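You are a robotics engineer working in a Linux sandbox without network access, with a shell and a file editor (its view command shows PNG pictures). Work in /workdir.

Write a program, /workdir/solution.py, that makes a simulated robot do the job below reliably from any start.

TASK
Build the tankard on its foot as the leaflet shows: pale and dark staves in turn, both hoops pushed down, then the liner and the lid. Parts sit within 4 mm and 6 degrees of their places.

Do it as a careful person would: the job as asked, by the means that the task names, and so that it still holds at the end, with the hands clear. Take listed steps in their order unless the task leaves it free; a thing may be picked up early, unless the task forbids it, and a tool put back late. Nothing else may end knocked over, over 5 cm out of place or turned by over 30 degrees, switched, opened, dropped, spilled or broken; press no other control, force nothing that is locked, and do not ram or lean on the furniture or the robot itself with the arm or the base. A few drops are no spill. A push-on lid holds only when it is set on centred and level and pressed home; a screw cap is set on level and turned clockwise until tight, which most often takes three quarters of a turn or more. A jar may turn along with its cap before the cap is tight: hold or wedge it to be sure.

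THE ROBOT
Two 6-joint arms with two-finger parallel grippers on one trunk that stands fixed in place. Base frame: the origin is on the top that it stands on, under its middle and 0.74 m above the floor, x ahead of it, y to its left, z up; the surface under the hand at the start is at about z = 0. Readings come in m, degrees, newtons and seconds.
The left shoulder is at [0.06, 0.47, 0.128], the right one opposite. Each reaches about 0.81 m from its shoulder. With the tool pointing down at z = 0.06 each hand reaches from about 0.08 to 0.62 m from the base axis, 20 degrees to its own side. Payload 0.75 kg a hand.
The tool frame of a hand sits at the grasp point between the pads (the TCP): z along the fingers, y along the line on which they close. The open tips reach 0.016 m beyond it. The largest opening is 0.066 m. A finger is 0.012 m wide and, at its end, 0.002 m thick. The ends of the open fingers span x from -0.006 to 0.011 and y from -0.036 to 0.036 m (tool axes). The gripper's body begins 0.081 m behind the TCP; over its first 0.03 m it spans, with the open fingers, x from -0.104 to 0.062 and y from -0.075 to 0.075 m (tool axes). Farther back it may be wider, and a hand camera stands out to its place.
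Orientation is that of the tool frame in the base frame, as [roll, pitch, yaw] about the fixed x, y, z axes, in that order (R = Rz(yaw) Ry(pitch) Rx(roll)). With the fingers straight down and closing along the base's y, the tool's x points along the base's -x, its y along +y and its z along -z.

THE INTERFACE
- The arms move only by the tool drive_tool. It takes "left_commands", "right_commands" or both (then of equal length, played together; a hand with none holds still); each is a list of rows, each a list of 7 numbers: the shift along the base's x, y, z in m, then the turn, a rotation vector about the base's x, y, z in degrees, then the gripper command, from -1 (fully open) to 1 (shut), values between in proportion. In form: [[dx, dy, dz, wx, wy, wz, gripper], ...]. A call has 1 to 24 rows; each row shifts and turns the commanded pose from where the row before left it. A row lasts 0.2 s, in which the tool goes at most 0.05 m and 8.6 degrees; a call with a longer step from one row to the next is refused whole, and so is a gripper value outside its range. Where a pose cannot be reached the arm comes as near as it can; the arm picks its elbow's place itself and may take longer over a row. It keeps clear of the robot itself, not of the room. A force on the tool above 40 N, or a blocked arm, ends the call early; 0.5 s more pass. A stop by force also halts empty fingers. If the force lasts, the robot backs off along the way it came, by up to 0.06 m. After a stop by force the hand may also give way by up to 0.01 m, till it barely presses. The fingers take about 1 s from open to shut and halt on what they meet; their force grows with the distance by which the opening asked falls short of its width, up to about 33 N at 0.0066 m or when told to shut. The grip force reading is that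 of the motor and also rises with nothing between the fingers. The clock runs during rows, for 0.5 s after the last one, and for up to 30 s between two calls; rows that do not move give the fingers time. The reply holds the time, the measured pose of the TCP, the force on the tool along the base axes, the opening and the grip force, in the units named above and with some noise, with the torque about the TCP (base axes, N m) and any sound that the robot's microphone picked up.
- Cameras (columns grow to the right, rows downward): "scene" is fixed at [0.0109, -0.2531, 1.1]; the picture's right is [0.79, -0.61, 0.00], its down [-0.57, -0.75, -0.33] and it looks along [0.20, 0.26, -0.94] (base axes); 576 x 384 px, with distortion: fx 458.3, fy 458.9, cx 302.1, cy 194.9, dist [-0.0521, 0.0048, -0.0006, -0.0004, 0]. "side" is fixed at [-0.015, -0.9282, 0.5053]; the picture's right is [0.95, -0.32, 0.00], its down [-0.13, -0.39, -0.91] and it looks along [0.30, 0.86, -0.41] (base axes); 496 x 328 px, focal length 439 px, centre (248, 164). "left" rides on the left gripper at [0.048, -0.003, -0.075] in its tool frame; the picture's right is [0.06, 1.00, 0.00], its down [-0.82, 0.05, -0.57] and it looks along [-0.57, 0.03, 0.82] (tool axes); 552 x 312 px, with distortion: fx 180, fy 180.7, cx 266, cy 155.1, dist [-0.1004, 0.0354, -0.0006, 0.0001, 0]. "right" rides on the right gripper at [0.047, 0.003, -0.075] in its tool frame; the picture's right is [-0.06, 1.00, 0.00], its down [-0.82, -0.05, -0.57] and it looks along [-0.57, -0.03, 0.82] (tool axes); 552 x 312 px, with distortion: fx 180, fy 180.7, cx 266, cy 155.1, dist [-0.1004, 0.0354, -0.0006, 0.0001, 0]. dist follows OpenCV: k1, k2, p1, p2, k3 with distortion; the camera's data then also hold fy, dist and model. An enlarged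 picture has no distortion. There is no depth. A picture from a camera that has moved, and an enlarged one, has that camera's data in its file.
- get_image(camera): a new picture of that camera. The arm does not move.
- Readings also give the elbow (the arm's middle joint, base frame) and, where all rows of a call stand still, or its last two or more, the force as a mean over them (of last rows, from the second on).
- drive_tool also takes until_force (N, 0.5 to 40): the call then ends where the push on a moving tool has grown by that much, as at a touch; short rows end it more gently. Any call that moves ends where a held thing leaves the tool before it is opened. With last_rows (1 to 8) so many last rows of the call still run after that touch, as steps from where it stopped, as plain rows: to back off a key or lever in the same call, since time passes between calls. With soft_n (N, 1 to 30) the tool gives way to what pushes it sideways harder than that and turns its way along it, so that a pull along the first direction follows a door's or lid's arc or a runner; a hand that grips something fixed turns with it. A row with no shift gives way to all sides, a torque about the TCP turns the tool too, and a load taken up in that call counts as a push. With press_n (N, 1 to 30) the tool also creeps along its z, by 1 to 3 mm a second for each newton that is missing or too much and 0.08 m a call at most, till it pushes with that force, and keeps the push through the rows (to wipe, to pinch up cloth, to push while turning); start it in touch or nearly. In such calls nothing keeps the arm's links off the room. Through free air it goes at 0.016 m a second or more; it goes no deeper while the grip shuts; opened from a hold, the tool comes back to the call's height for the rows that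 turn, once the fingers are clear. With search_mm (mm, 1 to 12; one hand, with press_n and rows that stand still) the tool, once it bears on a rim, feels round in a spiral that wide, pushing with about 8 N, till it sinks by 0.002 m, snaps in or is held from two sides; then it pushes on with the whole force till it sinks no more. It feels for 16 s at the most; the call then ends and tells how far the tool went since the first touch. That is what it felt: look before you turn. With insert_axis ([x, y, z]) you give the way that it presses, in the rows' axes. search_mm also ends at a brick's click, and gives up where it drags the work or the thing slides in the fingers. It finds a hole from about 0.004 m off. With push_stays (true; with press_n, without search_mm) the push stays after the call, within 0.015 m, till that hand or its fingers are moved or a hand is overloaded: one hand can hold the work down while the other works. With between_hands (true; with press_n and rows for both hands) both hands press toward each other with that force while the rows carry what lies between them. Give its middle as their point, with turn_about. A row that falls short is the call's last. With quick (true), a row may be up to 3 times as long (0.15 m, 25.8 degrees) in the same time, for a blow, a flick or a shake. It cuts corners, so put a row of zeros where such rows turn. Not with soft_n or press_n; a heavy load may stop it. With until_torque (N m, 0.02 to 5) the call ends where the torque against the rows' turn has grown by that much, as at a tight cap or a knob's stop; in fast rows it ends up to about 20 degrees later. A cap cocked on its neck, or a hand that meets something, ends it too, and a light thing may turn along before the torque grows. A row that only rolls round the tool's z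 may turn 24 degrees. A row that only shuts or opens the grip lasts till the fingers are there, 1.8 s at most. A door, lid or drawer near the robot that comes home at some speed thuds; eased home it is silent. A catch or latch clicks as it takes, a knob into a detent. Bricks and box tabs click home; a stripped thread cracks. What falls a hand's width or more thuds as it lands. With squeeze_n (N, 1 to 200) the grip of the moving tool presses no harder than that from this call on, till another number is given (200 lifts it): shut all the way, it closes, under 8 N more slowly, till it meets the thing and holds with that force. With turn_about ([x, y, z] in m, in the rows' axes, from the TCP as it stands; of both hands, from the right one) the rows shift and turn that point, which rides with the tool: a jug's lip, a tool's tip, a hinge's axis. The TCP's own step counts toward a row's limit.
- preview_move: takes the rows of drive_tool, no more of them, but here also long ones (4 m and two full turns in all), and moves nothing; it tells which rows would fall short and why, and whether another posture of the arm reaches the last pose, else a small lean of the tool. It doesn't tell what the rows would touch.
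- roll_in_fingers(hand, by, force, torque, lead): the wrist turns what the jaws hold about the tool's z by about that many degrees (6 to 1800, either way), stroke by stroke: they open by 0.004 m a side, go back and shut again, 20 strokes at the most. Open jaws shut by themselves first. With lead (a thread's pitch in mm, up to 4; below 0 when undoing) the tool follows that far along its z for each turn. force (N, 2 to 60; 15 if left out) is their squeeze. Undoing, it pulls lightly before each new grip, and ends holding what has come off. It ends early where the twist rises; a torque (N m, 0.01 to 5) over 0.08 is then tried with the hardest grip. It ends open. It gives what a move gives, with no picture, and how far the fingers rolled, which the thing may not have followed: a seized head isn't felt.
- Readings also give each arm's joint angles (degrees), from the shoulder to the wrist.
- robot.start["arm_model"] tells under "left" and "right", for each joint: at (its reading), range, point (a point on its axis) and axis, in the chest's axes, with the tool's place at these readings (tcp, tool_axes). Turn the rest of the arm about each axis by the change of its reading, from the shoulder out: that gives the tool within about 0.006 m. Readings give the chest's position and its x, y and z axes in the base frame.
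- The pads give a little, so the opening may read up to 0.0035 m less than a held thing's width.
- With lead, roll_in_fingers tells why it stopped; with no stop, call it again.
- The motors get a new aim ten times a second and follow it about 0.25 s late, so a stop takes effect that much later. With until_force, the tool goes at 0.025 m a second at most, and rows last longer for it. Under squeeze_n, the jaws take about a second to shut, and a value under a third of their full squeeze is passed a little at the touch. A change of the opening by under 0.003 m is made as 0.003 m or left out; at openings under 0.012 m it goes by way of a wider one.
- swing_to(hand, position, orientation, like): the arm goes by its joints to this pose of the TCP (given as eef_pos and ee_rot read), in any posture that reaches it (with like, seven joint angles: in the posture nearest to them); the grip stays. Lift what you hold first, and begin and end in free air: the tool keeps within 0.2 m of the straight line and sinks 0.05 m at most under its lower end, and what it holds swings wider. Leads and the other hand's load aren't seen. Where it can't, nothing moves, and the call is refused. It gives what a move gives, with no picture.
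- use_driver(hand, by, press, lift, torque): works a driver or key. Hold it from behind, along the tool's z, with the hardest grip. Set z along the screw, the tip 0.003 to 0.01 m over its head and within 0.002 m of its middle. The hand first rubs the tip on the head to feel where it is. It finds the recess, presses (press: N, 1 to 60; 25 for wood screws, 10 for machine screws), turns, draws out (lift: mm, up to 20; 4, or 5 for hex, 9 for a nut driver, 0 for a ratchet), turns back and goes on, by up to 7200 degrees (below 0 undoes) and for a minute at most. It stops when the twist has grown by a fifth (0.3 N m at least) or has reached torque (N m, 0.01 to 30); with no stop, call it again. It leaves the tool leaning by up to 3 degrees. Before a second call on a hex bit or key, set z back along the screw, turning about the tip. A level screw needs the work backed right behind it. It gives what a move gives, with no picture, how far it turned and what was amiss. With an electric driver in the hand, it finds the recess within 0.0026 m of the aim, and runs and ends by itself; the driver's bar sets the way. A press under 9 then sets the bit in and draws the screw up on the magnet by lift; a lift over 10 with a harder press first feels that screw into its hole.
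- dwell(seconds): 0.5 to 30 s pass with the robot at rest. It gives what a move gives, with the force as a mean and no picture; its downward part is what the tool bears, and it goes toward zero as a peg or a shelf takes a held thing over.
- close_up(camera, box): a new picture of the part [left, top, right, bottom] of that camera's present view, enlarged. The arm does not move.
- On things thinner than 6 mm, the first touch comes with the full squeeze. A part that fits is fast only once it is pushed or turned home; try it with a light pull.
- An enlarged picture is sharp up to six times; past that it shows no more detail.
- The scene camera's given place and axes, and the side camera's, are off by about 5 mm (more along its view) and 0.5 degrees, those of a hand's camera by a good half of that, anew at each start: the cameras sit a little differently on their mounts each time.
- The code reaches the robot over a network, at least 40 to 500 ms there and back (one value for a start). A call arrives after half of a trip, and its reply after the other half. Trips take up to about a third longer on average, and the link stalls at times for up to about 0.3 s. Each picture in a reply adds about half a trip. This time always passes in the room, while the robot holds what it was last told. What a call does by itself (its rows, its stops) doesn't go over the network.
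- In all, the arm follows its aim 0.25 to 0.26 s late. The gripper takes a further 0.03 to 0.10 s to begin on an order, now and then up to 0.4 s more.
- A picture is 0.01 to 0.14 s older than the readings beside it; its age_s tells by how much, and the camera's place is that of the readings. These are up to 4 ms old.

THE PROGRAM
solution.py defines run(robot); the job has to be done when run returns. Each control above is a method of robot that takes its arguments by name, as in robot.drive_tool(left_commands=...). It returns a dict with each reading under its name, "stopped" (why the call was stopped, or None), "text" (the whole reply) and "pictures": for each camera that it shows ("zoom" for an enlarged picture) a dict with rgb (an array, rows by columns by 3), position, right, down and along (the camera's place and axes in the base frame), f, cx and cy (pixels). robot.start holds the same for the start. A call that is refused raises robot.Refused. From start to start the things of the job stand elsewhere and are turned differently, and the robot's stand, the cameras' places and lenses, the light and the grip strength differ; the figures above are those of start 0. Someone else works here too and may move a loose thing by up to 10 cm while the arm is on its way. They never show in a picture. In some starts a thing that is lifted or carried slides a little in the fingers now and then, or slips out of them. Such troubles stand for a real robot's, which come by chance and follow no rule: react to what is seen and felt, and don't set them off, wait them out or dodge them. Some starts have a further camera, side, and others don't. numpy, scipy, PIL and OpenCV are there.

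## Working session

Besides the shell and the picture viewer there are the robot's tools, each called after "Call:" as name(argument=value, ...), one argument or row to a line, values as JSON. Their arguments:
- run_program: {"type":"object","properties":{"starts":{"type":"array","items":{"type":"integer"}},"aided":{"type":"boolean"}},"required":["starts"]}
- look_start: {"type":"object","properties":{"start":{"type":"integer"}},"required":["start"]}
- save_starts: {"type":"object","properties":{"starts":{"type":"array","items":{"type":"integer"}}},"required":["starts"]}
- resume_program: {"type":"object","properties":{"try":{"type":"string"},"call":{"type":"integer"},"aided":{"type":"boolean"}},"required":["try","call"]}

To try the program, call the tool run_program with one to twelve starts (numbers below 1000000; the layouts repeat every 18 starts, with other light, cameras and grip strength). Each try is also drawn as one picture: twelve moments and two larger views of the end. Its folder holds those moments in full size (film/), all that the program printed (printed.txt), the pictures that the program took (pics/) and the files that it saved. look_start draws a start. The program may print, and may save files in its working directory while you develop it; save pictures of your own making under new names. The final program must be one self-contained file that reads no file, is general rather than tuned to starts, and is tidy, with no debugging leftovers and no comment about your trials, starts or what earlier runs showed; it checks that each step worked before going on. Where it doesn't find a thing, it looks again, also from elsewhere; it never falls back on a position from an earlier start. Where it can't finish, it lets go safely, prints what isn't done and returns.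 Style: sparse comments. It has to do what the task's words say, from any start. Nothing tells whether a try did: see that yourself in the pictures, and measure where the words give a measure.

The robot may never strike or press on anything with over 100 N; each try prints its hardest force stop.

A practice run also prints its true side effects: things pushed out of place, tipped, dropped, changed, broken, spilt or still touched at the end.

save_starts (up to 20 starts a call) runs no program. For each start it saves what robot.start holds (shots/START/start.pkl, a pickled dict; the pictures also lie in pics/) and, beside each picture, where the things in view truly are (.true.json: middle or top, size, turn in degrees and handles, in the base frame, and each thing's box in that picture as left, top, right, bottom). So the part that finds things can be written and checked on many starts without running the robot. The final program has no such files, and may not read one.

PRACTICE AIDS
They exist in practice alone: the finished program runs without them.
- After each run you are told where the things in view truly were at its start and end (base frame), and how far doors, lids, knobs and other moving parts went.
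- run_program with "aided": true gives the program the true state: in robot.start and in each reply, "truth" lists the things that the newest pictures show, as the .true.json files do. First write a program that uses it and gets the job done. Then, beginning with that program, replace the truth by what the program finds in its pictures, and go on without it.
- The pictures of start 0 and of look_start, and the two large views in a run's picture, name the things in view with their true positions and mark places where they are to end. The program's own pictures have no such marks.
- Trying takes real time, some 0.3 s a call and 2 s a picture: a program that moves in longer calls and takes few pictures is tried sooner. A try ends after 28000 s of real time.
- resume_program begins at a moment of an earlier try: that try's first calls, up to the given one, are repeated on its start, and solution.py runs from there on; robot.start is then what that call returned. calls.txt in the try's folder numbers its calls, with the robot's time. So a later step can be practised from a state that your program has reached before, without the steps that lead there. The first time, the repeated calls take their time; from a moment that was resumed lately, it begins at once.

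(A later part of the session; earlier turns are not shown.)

```bash
cd /workdir && cat src/c_jig.py src/c_parts.py src/c_shapes.py src/c_spot.py src/c_task.py
```

```text
# ----------------------------------------------------------------- the jig

PLATE_HALF, PLATE_TOP = 0.0698, 0.008
RACK_X, RACK_Y, RACK_HALF, RACK_TOP = 0.005, 0.145, (0.1448, 0.0179), 0.0197
FOOT_RADIUS, RIM_RADIUS, RIM_TOP = 0.0562, 0.0482, 0.0233
BOSS_RADIUS, BOSS_TOP = 0.0345, 0.0241
STAND, STAND_RADIUS, STAND_SHOULDER, STAND_TOP = np.array([-0.035, -0.262, 0]), 0.0493, 0.059, 0.07


def block_outline(middle, half, top, eye, pitch):
    corners = np.array([[-1, -1], [1, -1], [1, 1], [-1, 1]]) * half + middle
    out = []
    for a, b in zip(corners, np.roll(corners, -1, 0)):
        faces_eye = (b - a)[1] * (eye[0] - a[0]) - (b - a)[0] * (eye[1] - a[1]) > 0
        z = 0.0012 if faces_eye else top
        out.append(line([*a, z], [*b, z], round(norm(b - a) / pitch), GREEN_INSIDE))
    return np.vstack(out)


def jig_edges(eye):
    rim = circle(FOOT_RADIUS, RIM_TOP, 60, GREEN_OUTSIDE)
    side = line([BOSS_RADIUS, -0.007, BOSS_TOP], [BOSS_RADIUS, 0.007, BOSS_TOP], 4, DARK_OUTSIDE)
    return np.vstack(
        [block_outline([0, 0], PLATE_HALF, PLATE_TOP, eye, 0.005),
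         rim[(rim[:, :2] * (eye[:2] - rim[:, :2])).sum(1) < -0.0003],
         circle(RIM_RADIUS, RIM_TOP, 48, DARK_INSIDE)]
        + [block_outline([RACK_X, y], RACK_HALF, RACK_TOP, eye, 0.005) for y in (RACK_Y, -RACK_Y)]
        + [placed(pose(R=rz(rad(30 * k))), side) for k in range(12)])


def jig_patches(margin):
    """Points on the jig's green tops, and points on what is not green beside them."""
    x, y = [g.ravel() for g in np.mgrid[-0.2:0.201:0.008, -0.2:0.201:0.008]]
    rack = np.maximum(np.abs(x - RACK_X) - RACK_HALF[0], np.abs(np.abs(y) - RACK_Y) - RACK_HALF[1])
    plate = np.maximum(np.maximum(np.abs(x), np.abs(y)) - PLATE_HALF, FOOT_RADIUS - np.hypot(x, y))
    gap = np.minimum(rack, plate)
    P = np.c_[x, y, np.where(rack < plate, RACK_TOP, PLATE_TOP)]
    return P[gap < -0.001], P[(gap > 0.005) & (gap < margin)]


def jig_scores(view, poses):
    """How well the green in the picture matches the jig at each of these poses in the camera's frame."""
    green = cv2.GaussianBlur(np.clip(greenness(view.rgb) / 0.05, 0, 1), (0, 0), 1.5)
    inside, outside = jig_patches(0.02)
    P = np.vstack([inside, outside])
    weight = np.r_[np.full(len(inside), 1 / len(inside)), np.full(len(outside), -1 / len(outside))]
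    out = []
    for chunk in np.array_split(np.array(poses), len(poses) // 200 + 1):
        X = P @ chunk[:, :3, :3].transpose(0, 2, 1) + chunk[:, None, :3, 3]
        out.append((view.colours(view.pixels(X), green) * view.shows(X, 0)) @ weight)
    return np.concatenate(out)


def find_jig(view):
    """The jig's pose in the base frame from a picture, and how well it matched."""
    to_camera = inv(view.told)
    best = np.array([0.33, 0.0, 0.0])
    for span, step in (((0.2, 0.2, 0.2), (0.016, 0.016, 0.1)), ((0.016, 0.016, 0.06), (0.004, 0.004, 0.02))):
        grid = best + np.array(list(itertools.product(*[np.arange(-a, a + 1e-6, d) for a, d in zip(span, step)])))
        scores = jig_scores(view, [to_camera @ pose([x, y, 0], rz(a)) for x, y, a in grid])
        best = grid[scores.argmax()]
    return pose([best[0], best[1], 0], rz(best[2])), scores.max()


# The fingertips' outline in the tool's frame.
TIP_Z, TIP_X, OPEN = 0.016, 0.0035, 0.066
TIPS = np.array([TIP_X, 0, TIP_Z])


def finger_edges(eye):
    near, far, w = 0.0085, -0.0014, OPEN / 2
    one = np.vstack([line([far, w, TIP_Z], [near, w, TIP_Z], 8, DARK_INSIDE),
                     line([far - 0.0037, w, -0.006], [far - 0.0003, w, 0.014], 10, DARK_INSIDE),
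                     line([near, w + 0.0032, 0.015], [near, w + 0.0185, 0.002], 10, DARK_INSIDE)])
    return np.vstack([one * [1, 1, 1, -1, -1, -1, 1], one * [1, -1, 1, 1, -1, 1, 1]])


def finger_corners(width, side, length=0.097):
    s = np.array([0, length]).repeat(4)
    x, back = np.tile([-1, 1], 4), np.tile([0, 0, 1, 1], 2)
    return np.c_[TIP_X + x * (0.005 + 0.28 * s), side * (width / 2 + 0.02 * s + back * (0.002 + 0.33 * s)), TIP_Z - s]


def between(corners, pairs, n):
    return np.vstack([np.linspace(corners[a], corners[b], n) for a, b in pairs])


def hand_points(width):
    """Points on the outside of the hand, in the tool's frame."""
    fingers = [between(finger_corners(width, s), [(k, k + 4) for k in range(4)], 7) for s in (1, -1)]
    body = [[x, y, -0.081] for x in np.linspace(-0.104, 0.062, 7) for y in np.linspace(-0.075, 0.075, 6)]
    camera = [[x, y, z] for x, z in ((0.036, -0.066), (0.07, -0.058), (0.085, -0.08)) for y in (-0.025, 0, 0.025)]
    wrist = [polar(0.055, a, -0.2) for a in np.arange(6) * np.pi / 3]
    return np.vstack(fingers + [body, camera, wrist])


# --------------------------------------------------------------- the parts

SLOT_RADIUS, GROOVE_FLOOR, RACK_STAVE = 0.0348, 0.008, (0.138, 0.004)
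STAVE_LENGTH, STAVE_HALF, TOP_TAPER = 0.125, 0.0092, 0.0006
# A stave's frame lies under the middle of its flat inner face, with x outward.
# Its three sections: thickness, from, to.
STAVE_SECTIONS = ((0.013, 0.002, 0.036), (0.011, 0.036, 0.096), (0.009, 0.096, 0.119))


def stave_point(thickness, angle, z):
    return polar(SLOT_RADIUS + thickness, angle, z) - [SLOT_RADIUS, 0, 0]


STAVE_CORE = np.array([stave_point(t, a, z) for a in (-0.25, 0.25) for t, z in
                       ((0.0015, 0), (0.012, 0), (0.0085, 0.118), (0.006, 0.1247), (0.002, 0.1247))])


def rack_place(side, k):
    return pose([RACK_X + (k - 2.5) * 0.045, side * RACK_STAVE[0], RACK_STAVE[1]], rz(side * np.pi / 2))


def slot_place(angle):
    return pose(polar(SLOT_RADIUS, rad(angle), GROOVE_FLOOR), rz(rad(angle)))


def stave_edges(eye):
    half, top, out = rad(15), STAVE_LENGTH, []
    sight = eye[:2] + [SLOT_RADIUS, 0]
    facing = np.arctan2(sight[1], sight[0])
    for s in (1, -1):
        def across(inner, outer, z, n):
            return line(stave_point(inner, s * half, z), stave_point(outer, s * half, z), n)

        def upright(thickness, angle, low, high):
            return line(stave_point(thickness, angle, low + 0.002), stave_point(thickness, angle, high - 0.001),
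                        int((high - low) / 0.004))

        side = np.sin(s * facing - half) > 0
        if side or eye[0] < 0:
            out.append(upright(0.0012, s * half, 0.002, 0.119))
        for thickness, low, high in STAVE_SECTIONS:
            graze = np.arccos(min(1, (SLOT_RADIUS + thickness) / norm(sight)))
            if side or abs(wrap(s * half - facing)) < graze:
                out.append(upright(thickness, s * half, low, high))
            elif abs(wrap(facing + s * graze)) < half:
                out.append(upright(thickness, facing + s * graze, low, high))
        if side:
            out += [across(0.0025, 0.012, 0.002, 12), across(0.0116, 0.0124, 0.036, 4), across(0.0095, 0.01, 0.096, 4)]
        out.append(across(0.0025, 0.0058, top, 8) - [0, s * TOP_TAPER, 0, 0, 0, 0, 0])
    rim = [stave_point(0.0064, a, top) for a in np.linspace(-0.22, 0.22, 5)]
    out += [line(a, b, 2) for a, b in zip(rim, rim[1:])] + [line([0.0006, -0.008, top], [0.0006, 0.008, top], 8)]
    return np.vstack(out)


class Profile:
    """A counterclockwise outline in mm in the x-z plane, turned about z or, given a half width, drawn out along y."""
    CELL, LOW = 0.0005, np.array([-0.1, -0.1])

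    def __init__(self, outline, kind, half=None):
        self.corners, self.kind, self.half = np.array(outline) / 1000, kind, half
        self.sides = np.roll(self.corners, -1, 0) - self.corners
        self.normals = unit(self.sides[:, ::-1] * [1, -1])
        self.raster = np.zeros((500, 500), np.uint8)
        cv2.fillPoly(self.raster, [np.round((self.corners - self.LOW) / self.CELL).astype(np.int32)], 1)
        self.raster = cv2.erode(self.raster, np.ones((3, 3), np.uint8))
        rows = []
        for (x, z), (dx, dz), before, after in zip(self.corners, self.sides, np.roll(self.normals, 1, 0), self.normals):
            convex = before[0] * after[1] > before[1] * after[0]
            before, after = np.insert(before, 1, 0), np.insert(after, 1, 0)
            if half:
                n = int(np.hypot(dx, dz) / 0.002)
                rows += [np.r_[e, after, 0, s, 0] for s in (1, -1)
                         for e in line([x, s * half, z], [x + dx, s * half, z + dz], n, kind)]
                rows += [np.r_[e, before, after] for e in line([x, -half, z], [x, half, z], 6 * convex, kind)]
            elif convex and x > 0:
                turns = [rz(a) for a in np.linspace(0, 2 * np.pi, int(x / 0.0005), endpoint=False)]
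                rows += [np.r_[R @ [x, 0, z], R[:, 1], kind, R @ before, R @ after] for R in turns]
        self.rows = np.array(rows)

    def holds(self, P):
        x = P[..., 0] if self.half else np.hypot(P[..., 0], P[..., 1])
        i, j = (np.round((v + 0.1) / self.CELL).astype(int).clip(0, 499) for v in (P[..., 2], x))
        return (self.raster[i, j] > 0) & (np.abs(P[..., 1]) < (self.half or 1) - self.CELL)

    def outline(self, eye):
        """The edges at which the surface turns away from the eye, with the body to their left."""
        first, second, sight = self.rows[:, 7:10], self.rows[:, 10:], eye - self.rows[:, :3]
        turning = (first * sight).sum(1) * (second * sight).sum(1) < 0
        edges, outward = [self.rows[turning, :7]], [(first + second)[turning]]
        for (r, z), (dr, dz) in zip(self.corners, self.sides):
            graze = (r + dr / dz * (eye[2] - z)) / norm(eye[:2]) if dz > 0.003 and not self.half else 1
            for a in np.arctan2(eye[1], eye[0]) + np.array([1, -1]) * np.arccos(graze) if abs(graze) < 1 else ():
                edges.append(line(polar(r, a, z), polar(r + dr, a, z + dz), int(dz / 0.003), self.kind))
                outward.append(np.tile(polar(dz, a, -dr), (len(edges[-1]), 1)))
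        edges = np.vstack(edges)
        edges[:, 3:6] *= np.sign((np.cross(edges[:, 3:6], eye - edges[:, :3]) * np.vstack(outward)).sum(1))[:, None]
        return edges


class Shape:
    def __init__(self, *profiles, creases=np.zeros((0, 7))):
        self.profiles, self.creases = profiles, creases
        points = np.vstack([p.rows[:, :3] for p in profiles])
        self.points = points[np.unique(np.round(points / 0.012), axis=0, return_index=True)[1]]
        self.middle, self.top = (points.min(0) + points.max(0)) / 2, UP * points[:, 2].max()
        self.size = norm(points - self.middle, axis=1).max()

    def hides(self, P, eye):
        way = unit(eye - P)
        nearest = ((self.middle - P) * way).sum(1, keepdims=True)
        near = norm(P + nearest * way - self.middle, axis=1) < self.size
        reach = (nearest[near] + np.arange(-self.size, self.size, 0.002)).clip(0.003)
        out = np.zeros(len(P), bool)
        out[near] = np.any([p.holds(P[near, None] + way[near, None] * reach[..., None]).any(1) for p in self.profiles], 0)
        return out

    def solid(self, T):
        return lambda P, eye: self.hides(apply(inv(T), P), apply(inv(T), eye))

    def edges(self, eye):
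        edges = np.vstack([p.outline(eye) for p in self.profiles] + [self.creases])
        return edges[~self.hides(edges[:, :3], eye)]


def band(inner, outer):
    return Profile([(inner, 0.2), (inner + 0.4, -0.2), (outer - 0.4, -0.2), (outer, 0.2), (outer, 15.8), (outer - 0.4, 16.2),
                    (inner + 0.4, 16.2), (inner, 15.8)], ANY)


PLAIN = Shape(band(47.2, 49.3))
HANDLED = Shape(band(45.2, 47.3),
                Profile([(47, 3.1), (70.7, 3.1), (76.2, -2.4), (76.2, -36.2), (70.6, -41.8), (53.4, -41.8), (53.4, -53.7),
                         (76.2, -53.7), (89, -40.9), (89, 3.5), (78, 14.5), (47, 14.5)], ANY, 0.0077))
LINER = Shape(Profile([(0, 0), (31, 0), (33.6, 8), (33.6, 126), (32.6, 127), (31.5, 127), (30.5, 126), (30.5, 4), (0, 4)], ANY),
              creases=circle(0.0305, 0.1262, 60))
LID = Shape(Profile([(0, 0), (27, 0), (29.5, 8), (39, 8), (39, 14), (8.6, 14), (8.6, 25), (12, 28), (12, 40), (9, 43), (0, 43)], ANY))
STAVE = SimpleNamespace(edges=stave_edges, solid=lambda T: solid(T, STAVE_CORE),
                        points=between(STAVE_CORE, [(0, 4), (1, 2), (5, 9), (6, 7)], 8))


# ----------------------------------------------------- spotting loose parts

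BRASS, WALNUT, STEEL = range(3)


def tints(rgb):
    """How much each pixel looks like brass, dark wood and steel."""
    r, g, b = np.moveaxis(np.log(cv2.GaussianBlur(rgb, (0, 0), 0.6) + 12), -1, 0)
    warm = (r - g > 0.1) & (g - b > 0.1)
    yellow = 2 * g - r - b
    yellow = yellow - (np.median(yellow[warm]) if warm.any() else 0)
    steel = (0.3 - (r - b)) / 0.25 * (r < np.log(240))
    brass = (yellow - cv2.medianBlur(yellow, 5).clip(None, 0)) * (cv2.erode(r - g, np.ones((5, 5))) > -0.02)
    brass = cv2.dilate(brass, np.ones((2, 2)))
    return np.dstack([(brass - 0.05) / 0.22, (-yellow - 0.03) / 0.15 * (r - g > 0.15), steel]).clip(0, 1).astype(np.float32)


def patch(tint, inside, *beside):
    """Points that should show a tint, and groups of points beside them that should not."""
    return tint, [np.asarray(points)[:, :3] for points in (inside, *beside)]


def quarters(r, z):
    return np.split(circle(r, z, 16), 4)


def ring_patch(r):
    return patch(BRASS, np.vstack([circle(r, z, 24) for z in (0.004, 0.012)]), circle(0.015, 0.008, 8), *quarters(r + 0.022, 0.008))


def disc_patch(tint, r, z):
    return patch(tint, np.vstack([circle(r * k, z, 12) for k in (0.45, 0.85)]), *quarters(r + 0.014, z))


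def spot(view, camera, clear, free, part):
    """The likeliest poses of a part at rest, the best first.

    clear tells which points of the camera's frame are not hidden, free where on the bench a part may lie.
    """
    image, cell, rim = tints(view.rgb), 0.004, 35
    x, y = np.mgrid[-0.55:0.42:cell, -0.68:0.68:cell]
    layers = {}

    def layer(k):
        if k not in layers:
            X = apply(inv(camera), np.dstack([x, y, np.full(x.shape, k * cell)]))
            shown = (view.shows(X, 0) & clear(X))[..., None].astype(np.float32)
            layers[k] = np.moveaxis(np.dstack([view.colours(view.pixels(X), image) * shown, shown]), -1, 0).copy()
        return layers[k]

    def mean(points, channel):
        return sum(layer(k)[channel, rim + i:i - rim, rim + j:j - rim] for i, j, k in np.round(points / cell).astype(int)) / len(points)

    def score(T, tint, groups):
        inside, *beside = [apply(T, points) for points in groups]
        return (mean(inside, tint) - np.max([mean(points, tint) for points in beside], 0)).clip(0) ** (1 / len(part.patches))

    places, out = np.dstack([x, y, 0 * x])[rim:-rim, rim:-rim], []
    for rests in part.rests:
        scores = np.array([np.prod([score(T, *p) for p in part.patches], 0) for T in rests])
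        best = scores.max(0) * (norm(places - STAND, axis=2) < 0.012 if rests[0][2, 3] > 0.055 else free(places))
        for _ in range(3):
            i, j = np.unravel_index(best.argmax(), best.shape)
            out.append((best[i, j], moved(rests[scores[:, i, j].argmax()], places[i, j])))
            best[max(0, i - 10):i + 10, max(0, j - 10):j + 10] = 0
    return [T for score, T in sorted(out, key=lambda found: -found[0])[:4] if score > 0.12]


# ------------------------------------------------- how the parts are handled

def pinch(middle, depth, azimuth, tilt):
    """The tool with its shut tips some depth past a point. Its camera is on the side of azimuth, and it leans that way."""
    R = rz(rad(azimuth + 180)) @ DOWN @ ry(-rad(tilt))
    return pose(middle + depth * R[:, 2] - R @ TIPS, R)


def wall_grasps(radius, top, bite, most, places=(0,)):
    return [(tilt, pinch(polar(radius, rad(a), top), bite / np.cos(rad(tilt)), a + azimuth, tilt))
            for a in places for azimuth in (90, -90) for tilt in range(0, most + 1, 5)]


def headings(step, T=np.eye(4)):
    return [pose(R=rz(rad(a))) @ T for a in range(0, 360, step)]


STAVE_TOP = GROOVE_FLOOR + STAVE_LENGTH
LINER_TOP = BOSS_TOP + 0.127
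HANDLE_BAR = np.array([[56, 0, 9], [66, 0, 9], [76, 0, 6], [82, 0, -4], [82, 0, -18], [82, 0, -32], [74, 0, -46], [62, 0, -48]]) / 1000
ROUND, AS_IS = headings(15), [np.eye(4)]

# For each part: how it looks and may lie, its grasps with their costs, the turns that leave it the same,
# the opening before a grasp and the width in it, its place, and at which height and how far it has to enter.
PARTS = {
    "plain hoop": SimpleNamespace(
        shape=PLAIN, side=1, inner=0.0463, patches=[ring_patch(0.0478)], rests=[AS_IS],
        grasps=wall_grasps(0.0478, 0.016, 0.0095, 30), same=ROUND, opening=0.028, width=0.003,
        home=pose(UP * (GROOVE_FLOOR + 0.036)), mouth=STAVE_TOP, depth=0.0015),
    "handle hoop": SimpleNamespace(
        shape=HANDLED, side=-1, inner=0.0443,
        patches=[ring_patch(0.0458), patch(WALNUT, HANDLE_BAR, np.vstack([HANDLE_BAR + [0, y, 0] for y in (-0.03, 0.03)]))],
        rests=[headings(10, T) for T in (pose(UP * 0.0222, ry(rad(-28))), pose(UP * 0.016, rx(np.pi)), pose(UP * 0.061))],
        grasps=[(abs(tilt - 15), pinch([0.08, 0, 0.003], 0.009, 0, tilt)) for tilt in range(5, 56, 5)],
        same=AS_IS, opening=0.04, width=0.0155,
        home=pose(UP * (GROOVE_FLOOR + 0.096), rz(rad(-90))), mouth=STAVE_TOP, depth=0.004, press=0.0),
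    "liner": SimpleNamespace(
        shape=LINER, side=1, patches=[disc_patch(STEEL, 0.033, 0.127)], rests=[AS_IS],
        grasps=wall_grasps(0.032, 0.127, 0.0125, 45), same=ROUND, opening=0.026, width=0.003,
        home=pose(UP * BOSS_TOP), mouth=STAVE_TOP, depth=0.005, press=0.004),
    "lid": SimpleNamespace(
        shape=LID, side=-1, patches=[disc_patch(WALNUT, 0.039, 0.012)], rests=[AS_IS],
        grasps=[(tilt, pinch([0, 0, 0.034], 0.009, 0, tilt)) for tilt in range(0, 36, 5)], same=ROUND, opening=0.05, width=0.023,
        home=pose(UP * (LINER_TOP - 0.008)), mouth=LINER_TOP, depth=0.003, press=0.009),
}
```

```bash
cd /workdir && cat src/d_arm.py src/e_bench.py
```

```text
# ---------------------------------------------------------------- the arms

JOINTS = [0, 1, 3, 4, 5, 6]
ROW_SHIFT, ROW_TURN = 0.04, rad(8)
SHOULDER = np.eye(6)[1]
RUN_UP = rad([0.35, 0.5, 0.9, 0.8, 0.9, 0.6])


class Arm:
    """One arm: its kinematics, its calibration against the jig and its moves."""

    def __init__(self, robot, side):
        self.robot, self.side, self.sign = robot, side, 1 if side == "left" else -1
        # The shape in the fingers, its pose in the tool's frame, and the opening at which it was gripped.
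        self.load, self.held, self.gripped = None, None, 0.0
        model = robot.start["arm_model"][side]
        point = np.array(model["point"]) + robot.start["chest position"]
        self.shoulder = point[1]
        self.upper, self.fore = norm(point[3] - point[1]), norm(point[5] - point[3])
        self.hand = norm(np.array(model["tcp"]) + robot.start["chest position"] - point[5])
        self.crook = np.arccos((point[3] - point[1])[2] / self.upper) * np.sign(model["at"][1] + 11) - rad(model["at"][1])
        sense = np.sign(model["axis"][0][2])
        self.sense = np.array([sense, 1, 1, sense, 1, sense])
        self.limits = np.sort(rad(np.array(model["range"])[JOINTS]) * self.sense[:, None], 1)
        self.read(robot.start)
        self.lens = View(robot.start["pictures"][side])
        self.mount = inv(self.told) @ self.lens.told
        self.way = np.zeros(6)
        # How far the command must lead each joint for it to move up, or down.
        self.lead = rad([[0.14, -0.3, -0.1, 0.14, 0.22, 0.2], [-0.14, -1.9, -0.8, -0.14, -0.22, -0.2]])
        self.command, self.grip = self.forward(self.q - rad([0, 0.87, 0.38, 0, 0, 0])), -1.0
        # Calibration: joint offsets, sag, the camera's seat and the base's place.
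        self.jig = np.eye(4)
        self.state = np.zeros(21)
        self.cov = np.diag(np.r_[rad([2, 2, 2.5, 3, 3, 3]), rad([0.3, 0.5, 1.0]), [0.003] * 3, rad([0.4] * 3),
                                 [0.015, 0.015, 0.003], rad([0.4, 0.4, 1.5])] ** 2)
        self.fixed_at = None

    # -- kinematics

    def frames(self, q):
        base = rz(q[0])
        elbow = self.shoulder + base @ ry(q[1] + self.crook)[:, 2] * self.upper
        R = base @ ry(q[1] + q[2])
        wrist = elbow + R[:, 2] * self.fore
        R = R @ rz(q[3]) @ ry(q[4]) @ rz(q[5])
        return elbow, wrist, pose(wrist + R[:, 2] * self.hand, R)

    def forward(self, q):
        return self.frames(q)[2]

    def stretch(self, T):
        return norm(T[:3, 3] - T[:3, 2] * self.hand - self.shoulder)

    def inverse(self, T):
        w = T[:3, 3] - T[:3, 2] * self.hand - self.shoulder
        d, a, b = norm(w), self.upper, self.fore
        bend = np.arccos(np.clip((d * d - a * a - b * b) / (2 * a * b), -1, 1))
        upper = np.arctan2(np.hypot(w[0], w[1]), w[2]) - np.arctan2(b * np.sin(bend), a + b * np.cos(bend))
        base = np.arctan2(w[1], w[0])
        R = (rz(base) @ ry(upper + bend)).T @ T[:3, :3]
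        return np.array([base, upper - self.crook, bend + self.crook, np.arctan2(R[1, 2], R[0, 2]),
                         np.arccos(np.clip(R[2, 2], -1, 1)), np.arctan2(R[2, 1], -R[2, 0])])

    def offsets(self, q, state):
        fore = q[1] + q[2]
        wrist = np.sin(fore) * np.cos(q[4]) + np.cos(fore) * np.sin(q[4]) * np.cos(q[3])
        return state[:6] + [0, state[6] * (np.sin(q[1] + self.crook) + 0.6 * np.sin(fore)),
                            state[7] * np.sin(fore), 0, state[8] * wrist, 0]

    def tool_at(self, q, state=None):
        state = self.state if state is None else state
        return twist(state[15:]) @ inv(self.jig) @ self.forward(q + self.offsets(q, state))

    def seat(self, state=None):
        return self.mount @ twist((self.state if state is None else state)[9:15])

    def tool(self):
        return self.tool_at(self.q)

    def camera(self):
        return self.tool() @ self.seat()

    def joints_for(self, T):
        """The readings at which the tool truly is at T, and how much room is left to the limits."""
        own = self.jig @ inv(twist(self.state[15:])) @ T
        q = self.inverse(own)
        q = q - self.offsets(q - self.state[:6], self.state)
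        span = self.upper + self.fore
        spare = min(span - 0.002 - self.stretch(own), span - 0.002 - self.stretch(self.forward(q)),
                    0.15 * (np.minimum(q - self.limits[:, 0], self.limits[:, 1] - q).min() - rad(2)),
                    0.15 * (q[4] - rad(12)), 0.15 * (q[2] - self.crook - rad(6)))
        return q, spare

    # -- calibration

    def linearised(self, measure):
        T = measure(self.state)
        return T, np.stack([twist_of(inv(T) @ measure(self.state + d)) / 1e-5 for d in np.eye(21) * 1e-5], 1)

    def learn(self, H, fit, floor):
        noise = np.linalg.inv(fit.info + np.eye(6)) + np.diag(floor ** 2)
        plain = np.linalg.solve(fit.info + np.eye(6), np.linalg.inv(fit.cov) @ fit.x)
        gain = self.cov @ H.T @ np.linalg.inv(H @ self.cov @ H.T + noise)
        self.state = self.state + gain @ plain
        self.cov = self.cov - gain @ H @ self.cov

    def seat_camera(self):
        """Finds how the camera sits on the open hand from the fingertips in its picture."""
        view = self.look()
        T, H = self.linearised(lambda s: inv(self.seat(s)))
        spread = spread_of(0.003, 0.3)
        starts = [T @ pose(d) for d in itertools.product((-0.003, 0, 0.003), repeat=3)]
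        fit = max((Fit([view], finger_edges, T, spread, (4, 3, 2), s) for s in starts), key=lambda f: f.count)
        if fit.share > 0.6:
            self.learn(H, fit, np.r_[[0.0002] * 3, [rad(0.1)] * 3])
        return fit.share > 0.6

    def locate(self, views, marks):
        """Corrects the calibration by the fixed edges, marks(eye), in pictures taken from the present pose."""
        if self.fixed_at is not None:
            drift = rad(0.03) + min(0.002 * np.abs(self.q - self.fixed_at).max(), rad(0.1))
            self.cov[:6, :6] += np.eye(6) * drift ** 2
        for _ in range(1 if self.fixed_at is not None else 2):
            T, H = self.linearised(lambda s: inv(self.tool_at(self.q, s) @ self.seat(s)))
            spread = H @ self.cov @ H.T
            fit = Fit(views, marks, T, spread, (5, 3, 2, 1.5))
            if fit.share < 0.55 or self.fixed_at is None:
                wide = spread + spread_of(0.004, 0.7)
                poses = T @ twists(np.random.default_rng(0).multivariate_normal(np.zeros(6), wide, 1500))
                fits = [Fit(views, marks, T, wide, (12, 8, 5, 3, 2), poses[i])
                        for i in np.argsort(-jig_scores(views[0], poses))[:5]]
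                best = max(fits, key=lambda f: f.count)
                fit = best if best.count > 1.15 * fit.count else fit
            if fit.count < 45 or fit.share < 0.35:
                return None
            before = self.cov
            self.learn(H, fit, np.r_[[0.0001] * 3, [rad(0.05)] * 3])
            if self.fixed_at is None:
                self.cov, self.fixed_at = before, self.q
        self.fixed_at = self.q
        return fit

    # -- pictures

    def look(self):
        return View(self.robot.get_image(camera=self.side)["pictures"][self.side])

    def zoom(self, X, margin=6):
        """An enlarged picture round these points of the camera's frame."""
        uv = self.lens.pixels(X)
        half = ((np.ptp(uv, axis=0) / 2 + margin) / self.lens.size).max().clip(0.09, 0.49) * self.lens.size
        middle = ((uv.min(0) + uv.max(0)) / 2).clip(half, self.lens.size - half)
        box = [int(v) for v in np.r_[middle - half, middle + half]]
        return View(self.robot.close_up(camera=self.side, box=box)["pictures"]["zoom"])

    def clear(self, X):
        """Which points of the camera's frame lie ahead of the fingers or between them."""
        x, y, z = np.moveaxis(X @ self.seat()[:3, :3].T, -1, 0)
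        return (x > -0.52 * z) | (np.abs(y) < 5 * self.width * z)

    def solids(self, but=None):
        fingers = [solid(self.tool(), finger_corners(self.width, s)) for s in (1, -1)]
        return fingers + ([self.load.solid(self.tool() @ self.held)] if self.load not in (None, but) else [])

    def points(self):
        """Points on the hand and its load, in the tool's frame."""
        return np.vstack([hand_points(self.width)] + ([apply(self.held, self.load.points)] if self.load else []))

    # -- moves

    def read(self, reply):
        key = self.side + "_"
        self.told = pose(reply[key + "eef_pos"], Rotation.from_euler("xyz", reply[key + "ee_rot"], degrees=True).as_matrix())
        q = rad(np.array(reply[key + "joint angles"])[JOINTS]) * self.sense
        F = self.forward(q)
        J = np.stack([twist_of(inv(F) @ self.forward(q + d)) / 1e-5 for d in np.eye(6) * 1e-5], 1)
        w = np.array([25.0, 25.0, 25.0, 1, 1, 1])[:, None]
        miss = twist_of(inv(F) @ self.told)[:, None]
        self.q = q + np.linalg.solve((J * w).T @ (J * w) + np.eye(6), (J * w).T @ (miss * w))[:, 0]
        self.width = reply[key + "grip_width"]
        self.force = np.array(reply[key + "contact_force"])
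        self.stopped = reply["stopped"]

    def aim(self):
        return self.inverse(self.command)

    def rows_to(self, T):
        shift, spin = T[:3, 3] - self.command[:3, 3], turn_of(T[:3, :3] @ self.command[:3, :3].T)
        n = max(1, int(np.ceil(max(norm(shift) / 0.048, norm(spin) / rad(8.4)))))
        self.command = T
        return [[*map(float, shift / n), *map(float, deg(spin) / n), self.grip]] * n

    def send(self, rows, **options):
        for i in range(0, len(rows), 24):
            self.read(self.robot.drive_tool(**{self.side + "_commands": rows[i:i + 24]}, **options))
            if self.stopped:
                self.command, self.way = self.told, np.zeros(6)
            if self.load and (self.width < 0.4 * self.gripped or "left the tool" in (self.stopped or "")):
                self.load = None
                raise Lost("it slipped out of the fingers")
            if self.stopped:
                return False
        return True

    def still(self, n=1):
        return [[0.0] * 6 + [self.grip]] * n

    def set_grip(self, width, wait=1, **options):
        self.grip = float(np.clip(1 - 2 * width / OPEN, -1, 1))
        return self.send(self.still(wait), **options)

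    def rows_along(self, path, gently):
        """Rows through joint readings, each joint's command leading it across its dead band.

        Going gently, the shoulder is given a row of its own to turn about, so that the tool does not dip.
        """
        rows, at, lead = [], self.q.copy(), self.aim() - self.q
        for q in path:
            go = np.abs(q - at) > rad([0.035, 0.05, 0.05, 0.08, 0.08, 0.15])
            way = np.where(go, np.sign(q - at), self.way)
            usual = np.where(way > 0, self.lead[0], self.lead[1])
            lead = np.where(way != self.way, usual, np.where(go, np.clip(lead, usual - rad(0.5), usual + rad(0.5)), lead))
            if gently and (way != self.way)[1]:
                rows += self.rows_to(self.forward(at + lead))
            self.way, at = way, np.where(go, q, at)
            rows += self.rows_to(self.forward(at + lead))
        return rows

    def follow(self, path, gently=False, rest=1, **options):
        return self.send(self.rows_along(path, gently) + self.still(rest), **options)

    def sunk_to(self, q, point, z):
        """The readings at which the shoulder alone has brought this point of the tool to height z."""
        here, there = (apply(self.tool_at(q + d * SHOULDER), point)[2] for d in (0, 0.01))
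        return q + SHOULDER * 0.01 * (z - here) / (there - here)

    def settle(self, T, point, above, back, tolerance, tries=7):
        """Stops above T so that the shoulder alone will bring this point of the tool down within tolerance.

        The joints stick in very small moves, so they come in with a run-up from back, as often as it takes.
        Tells by how much the point will miss.
        """
        target = apply(T, point)
        goal = self.sunk_to(self.joints_for(T)[0], point, target[2] + above)
        points, hover = np.array([point, point, (0, 0, 0)]), self.tool_at(goal)
        run_up = self.joints_for(moved(hover, back))[0] - goal
        choices = [np.where(np.abs(run_up) < RUN_UP, RUN_UP * s, run_up) for s in itertools.product((1, -1), repeat=6)]
        run_up = min(choices, key=lambda d: norm(apply(self.tool_at(goal + d), points) - apply(hover, points) - back))
        bias, count, active = np.zeros(6), np.ones(6), np.ones(6, bool)
        for _ in range(tries):
            if not self.follow([np.where(active, goal + bias + s * run_up, self.q) for s in (1, 1, 0.5, 0)], gently=True):
                return np.inf
            miss = apply(self.tool_at(self.sunk_to(self.q, point, target[2])), point) - target
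            ahead, aside = np.abs(miss @ rz(self.q[0])[:, :2]) > tolerance
            note('settle', miss @ rz(self.q[0]) * 1e3, (apply(self.tool(), point) - target)[2] * 1e3, deg(self.q - goal), active * 1)
            if not (ahead or aside):
                break
            count += active
            bias = bias + active * (goal - self.q).clip(-rad(1), rad(1)) / np.minimum(count, 3)
            active = np.array([aside, ahead, ahead, aside, ahead, aside])
        return norm(miss)

    def sink(self, point, z, **options):
        q = self.sunk_to(self.q, point, z)
        return self.follow(np.linspace(self.q, q, 2 + int(abs(q - self.q)[1] / rad(0.4)))[1:], gently=True, **options)

    def line(self, A, B, step=ROW_SHIFT):
        """Poses from A to B on a straight line, turning the way that the wrist allows."""
        qa, qb = self.joints_for(A)[0], self.joints_for(B)[0]
        R = B[:3, :3] @ A[:3, :3].T
        yaw = np.arctan2(R[1, 0] - R[0, 1], R[0, 0] + R[1, 1])
        wanted = (qb - qa)[0] - (qb - qa)[5]
        yaw = wanted + wrap(yaw - wanted)
        swing = turn_of(rz(-yaw) @ R)
        shift = B[:3, 3] - A[:3, 3]
        n = max(1, int(np.ceil(max(norm(shift) / step, np.hypot(yaw, norm(swing)) / ROW_TURN))))
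        return [pose(A[:3, 3] + s * shift, rz(s * yaw) @ turn(s * swing) @ A[:3, :3]) for s in np.arange(1, n + 1) / n]

    def through(self, poses, step=ROW_SHIFT):
        out = [self.tool()]
        for T in poses:
            out += self.line(out[-1], T, step)
        return out[1:]

    def go(self, *poses, step=ROW_SHIFT, **options):
        path = [self.joints_for(T) for T in self.through(poses, step)]
        if min(spare for _, spare in path) < -0.004:
            raise Trouble(f"the {self.side} arm cannot reach")
        return self.follow([q for q, _ in path], **options)

    def tools_at(self, Q):
        """The tool's poses for many joint readings at once."""
        Q = Q + self.offsets(self.q, self.state)
        base = Rotation.from_euler("z", Q[:, :1])
        upper = base * Rotation.from_euler("y", Q[:, 1:2] + self.crook)
        fore = base * Rotation.from_euler("y", Q[:, 1:2] + Q[:, 2:3])
        M = np.tile(np.eye(4), (len(Q), 1, 1))
        M[:, :3, :3] = (fore * Rotation.from_euler("ZYZ", Q[:, 3:])).as_matrix()
        M[:, :3, 3] = self.shoulder + upper.apply(UP * self.upper) + fore.apply(UP * self.fore) + M[:, :3, 2] * self.hand
        return twist(self.state[15:]) @ inv(self.jig) @ M

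    def route(self, goal, points, ground):
        """Joint readings from here to goal that keep these points of the tool above the ground."""
        s = np.linspace(0, 1, 31)[:, None]
        bumps = np.maximum(0, 1 - 3 * np.abs(s - [1 / 3, 2 / 3]))
        rng = np.random.default_rng(0)
        width = rad([6, 10, 14, 8, 14, 10])

        def paths(X):
            Q = self.q + s * (goal - self.q) + bumps @ X
            low = np.minimum(self.limits[:, 0] + rad(3), np.minimum(self.q, goal))
            high = np.maximum(self.limits[:, 1] - rad(3), np.maximum(self.q, goal))
            low[[2, 4]] = np.minimum([self.crook + rad(15), rad(15)], np.minimum(self.q, goal)[[2, 4]])
            return Q.clip(low, high)

        def judge(X):
            Q = paths(X)
            M = self.tools_at(Q.reshape(-1, 6))
            depth = ground.depth(points @ M[:, :3, :3].transpose(0, 2, 1) + M[:, None, :3, 3]).max(1).reshape(len(X), -1)
            length = norm(np.diff(Q, axis=1), axis=2).sum(1)
            allowed = np.maximum(0, np.maximum(depth[:, :1] * (1 - 5 * s.T), depth[:, -1:] * (5 * s.T - 4)))
            over = np.maximum(0, depth - allowed)
            return length + 60 * over.sum(1) + 200 * over.max(1), over.max(1)

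        best = np.zeros((1, 2, 6))
        for k in range(24):
            cost, over = judge(best)
            if over[0] < 0.001 and (k == 0 or k % 8 == 0):
                return paths(best[:1])[0]
            X = best[rng.integers(len(best), size=200)] + rng.normal(size=(200, 2, 6)) * width * 0.7 ** (k % 8)
            X = np.concatenate([best, X])
            best = X[np.argsort(judge(X)[0])[:8]]
        if judge(best)[1][0] > 0.005:
            raise Trouble(f"there is no free way for the {self.side} arm")
        return paths(best[:1])[0]

    def travel(self, T, ground):
        """Goes to T round what stands about."""
        goal, spare = self.joints_for(T)
        if spare < -0.004:
            raise Trouble(f"the {self.side} arm cannot reach")
        Q = self.route(goal, self.points(), ground)
        M = self.tools_at(Q)
        steps = np.maximum(np.abs(np.diff(Q, axis=0)).max(1) / rad(7), norm(np.diff(M[:, :3, 3], axis=0), axis=1) / ROW_SHIFT)
        time = np.r_[0, np.cumsum(steps + 1e-6)] / (0.7 if self.load else 1)
        ticks = np.linspace(0, time[-1], int(time[-1]) + 2)
        ticks = np.r_[ticks[1:-1], (ticks[-2] + 3 * ticks[-1]) / 4, ticks[-1]]
        if not self.follow(np.stack([np.interp(ticks, time, q) for q in Q.T], 1), rest=2):
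            raise Trouble(f"the {self.side} arm was stopped on its way")


# --------------------------------------------------------------- the bench

class Ground:
    """Heights of what stands about, grown by a margin. Each block is (points round its outline, top)."""
    CELL, LOW, SIZE = 0.002, np.array([-0.6, -0.7]), (560, 700)

    def __init__(self, blocks, margin):
        self.heights = np.zeros(self.SIZE, np.float32)
        for outline, top in sorted(blocks, key=lambda block: block[1]):
            cells = np.round((np.asarray(outline)[:, :2] - self.LOW) / self.CELL).astype(np.int32)
            cv2.fillConvexPoly(self.heights, cv2.convexHull(cells[:, ::-1].copy()), float(top))
        # Beside a block the ground falls away steeply, so depth also tells how near its side a point is.
        self.near = [self.heights]
        for k in range(round(margin / self.CELL)):
            shape = cv2.MORPH_CROSS if k % 2 == 0 else cv2.MORPH_RECT
            self.near.append(cv2.dilate(self.near[-1], cv2.getStructuringElement(shape, (3, 3))))
        self.near, self.margin = np.stack(self.near, -1), margin

    def cells(self, P):
        return tuple(np.moveaxis(np.round((P[..., :2] - self.LOW) / self.CELL).clip(0, np.array(self.SIZE) - 1).astype(int), -1, 0))

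    def depth(self, P):
        """How far each point is inside the margin; more than the margin means a touch."""
        i, j = self.cells(P)
        z = P[..., 2]
        out = np.zeros(z.shape, np.float32)
        close = self.near[i, j, -1] + self.margin > z
        under = self.near[i[close], j[close]] - z[close][:, None]
        aside = self.CELL * np.arange(self.near.shape[-1])
        out[close] = self.margin - np.maximum(aside, -under).min(1) + 0.3 * np.maximum(under[:, 0], 0)
        return out


def rectangle(x0, x1, y0, y1):
    return np.array([[x0, y0], [x1, y0], [x1, y1], [x0, y1]])


def disc(middle, r):
    return np.asarray(middle)[:2] + circle(r, 0, 16)[:, :2]


def posts(r, top):
    return np.vstack([circle(r, z, 16)[:, :3] for z in (0, top)])


class Bench:
    """What is known of the things on the bench."""

    def __init__(self, jig):
        self.jig = jig
        self.racked = {(side, k): rack_place(side, k) for side in (1, -1) for k in range(6)}
        self.standing, self.loose, self.fitted = {}, {}, {}

    def things(self, but=()):
        staves = [(STAVE, T) for T in (*self.racked.values(), *self.standing.values())]
        parts = [(PARTS[name].shape, T) for name, T in (*self.loose.items(), *self.fitted.items())]
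        return [(shape, T) for shape, T in staves + parts if all(T is not other for other in but)]

    def solids(self, but=()):
        return [solid(pose(STAND), posts(STAND_RADIUS - 0.006, STAND_TOP))] + [shape.solid(T) for shape, T in self.things(but)]

    def marks(self, solids):
        """The fixed edges that a camera can see past these further solids."""
        solids = solids + self.solids()
        staves = self.racked or (self.standing if len(self.standing) == 12 else {})

        def model(eye):
            edges = [placed(T, stave_edges(apply(inv(T), eye))[::3]) for T in staves.values()]
            return unhidden(np.vstack([jig_edges(eye)] + [e[e[:, 2] > BOSS_TOP] for e in edges]), eye, solids)
        return model

    def ground(self, margin, but=(), more=()):
        base = inv(self.jig)
        blocks = [(disc([0, 0], FOOT_RADIUS), BOSS_TOP), (rectangle(-0.07, 0.07, -0.07, 0.07), PLATE_TOP),
                  (disc(STAND, STAND_RADIUS), STAND_TOP), (disc(base[:3, 3], 0.065), 1.2)]
        for side in (1, -1):
            mount = apply(base, [0.06, 0.47 * side, 0])
            blocks += [(rectangle(-0.14, 0.15, side * RACK_Y - 0.018, side * RACK_Y + 0.018), RACK_TOP),
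                       (disc(mount, 0.11), 0.04), (disc(mount, 0.065), 0.2), (rectangle(-0.6, 0.5, side * 0.56, side * 0.7), 0.12)]
        # The leaflet leans back behind the jig; the next kit lies to the left.
        blocks += [(rectangle(0.155 + d, 0.5, -0.215, 0.215), 1.65 * (d + 0.02)) for d in np.arange(0, 0.17, 0.02)]
        blocks += [(rectangle(-0.13, 0.14, 0.39, 0.7), 0.05), (rectangle(0.14, 0.5, 0.47, 0.7), 0.3), (rectangle(0.37, 0.5, -0.7, 0.7), 0.5)]
        things = [apply(T, shape.points) for shape, T in self.things(but)]
        return Ground(blocks + [(points, points[:, 2].max()) for points in (*things, *more)], margin)
```

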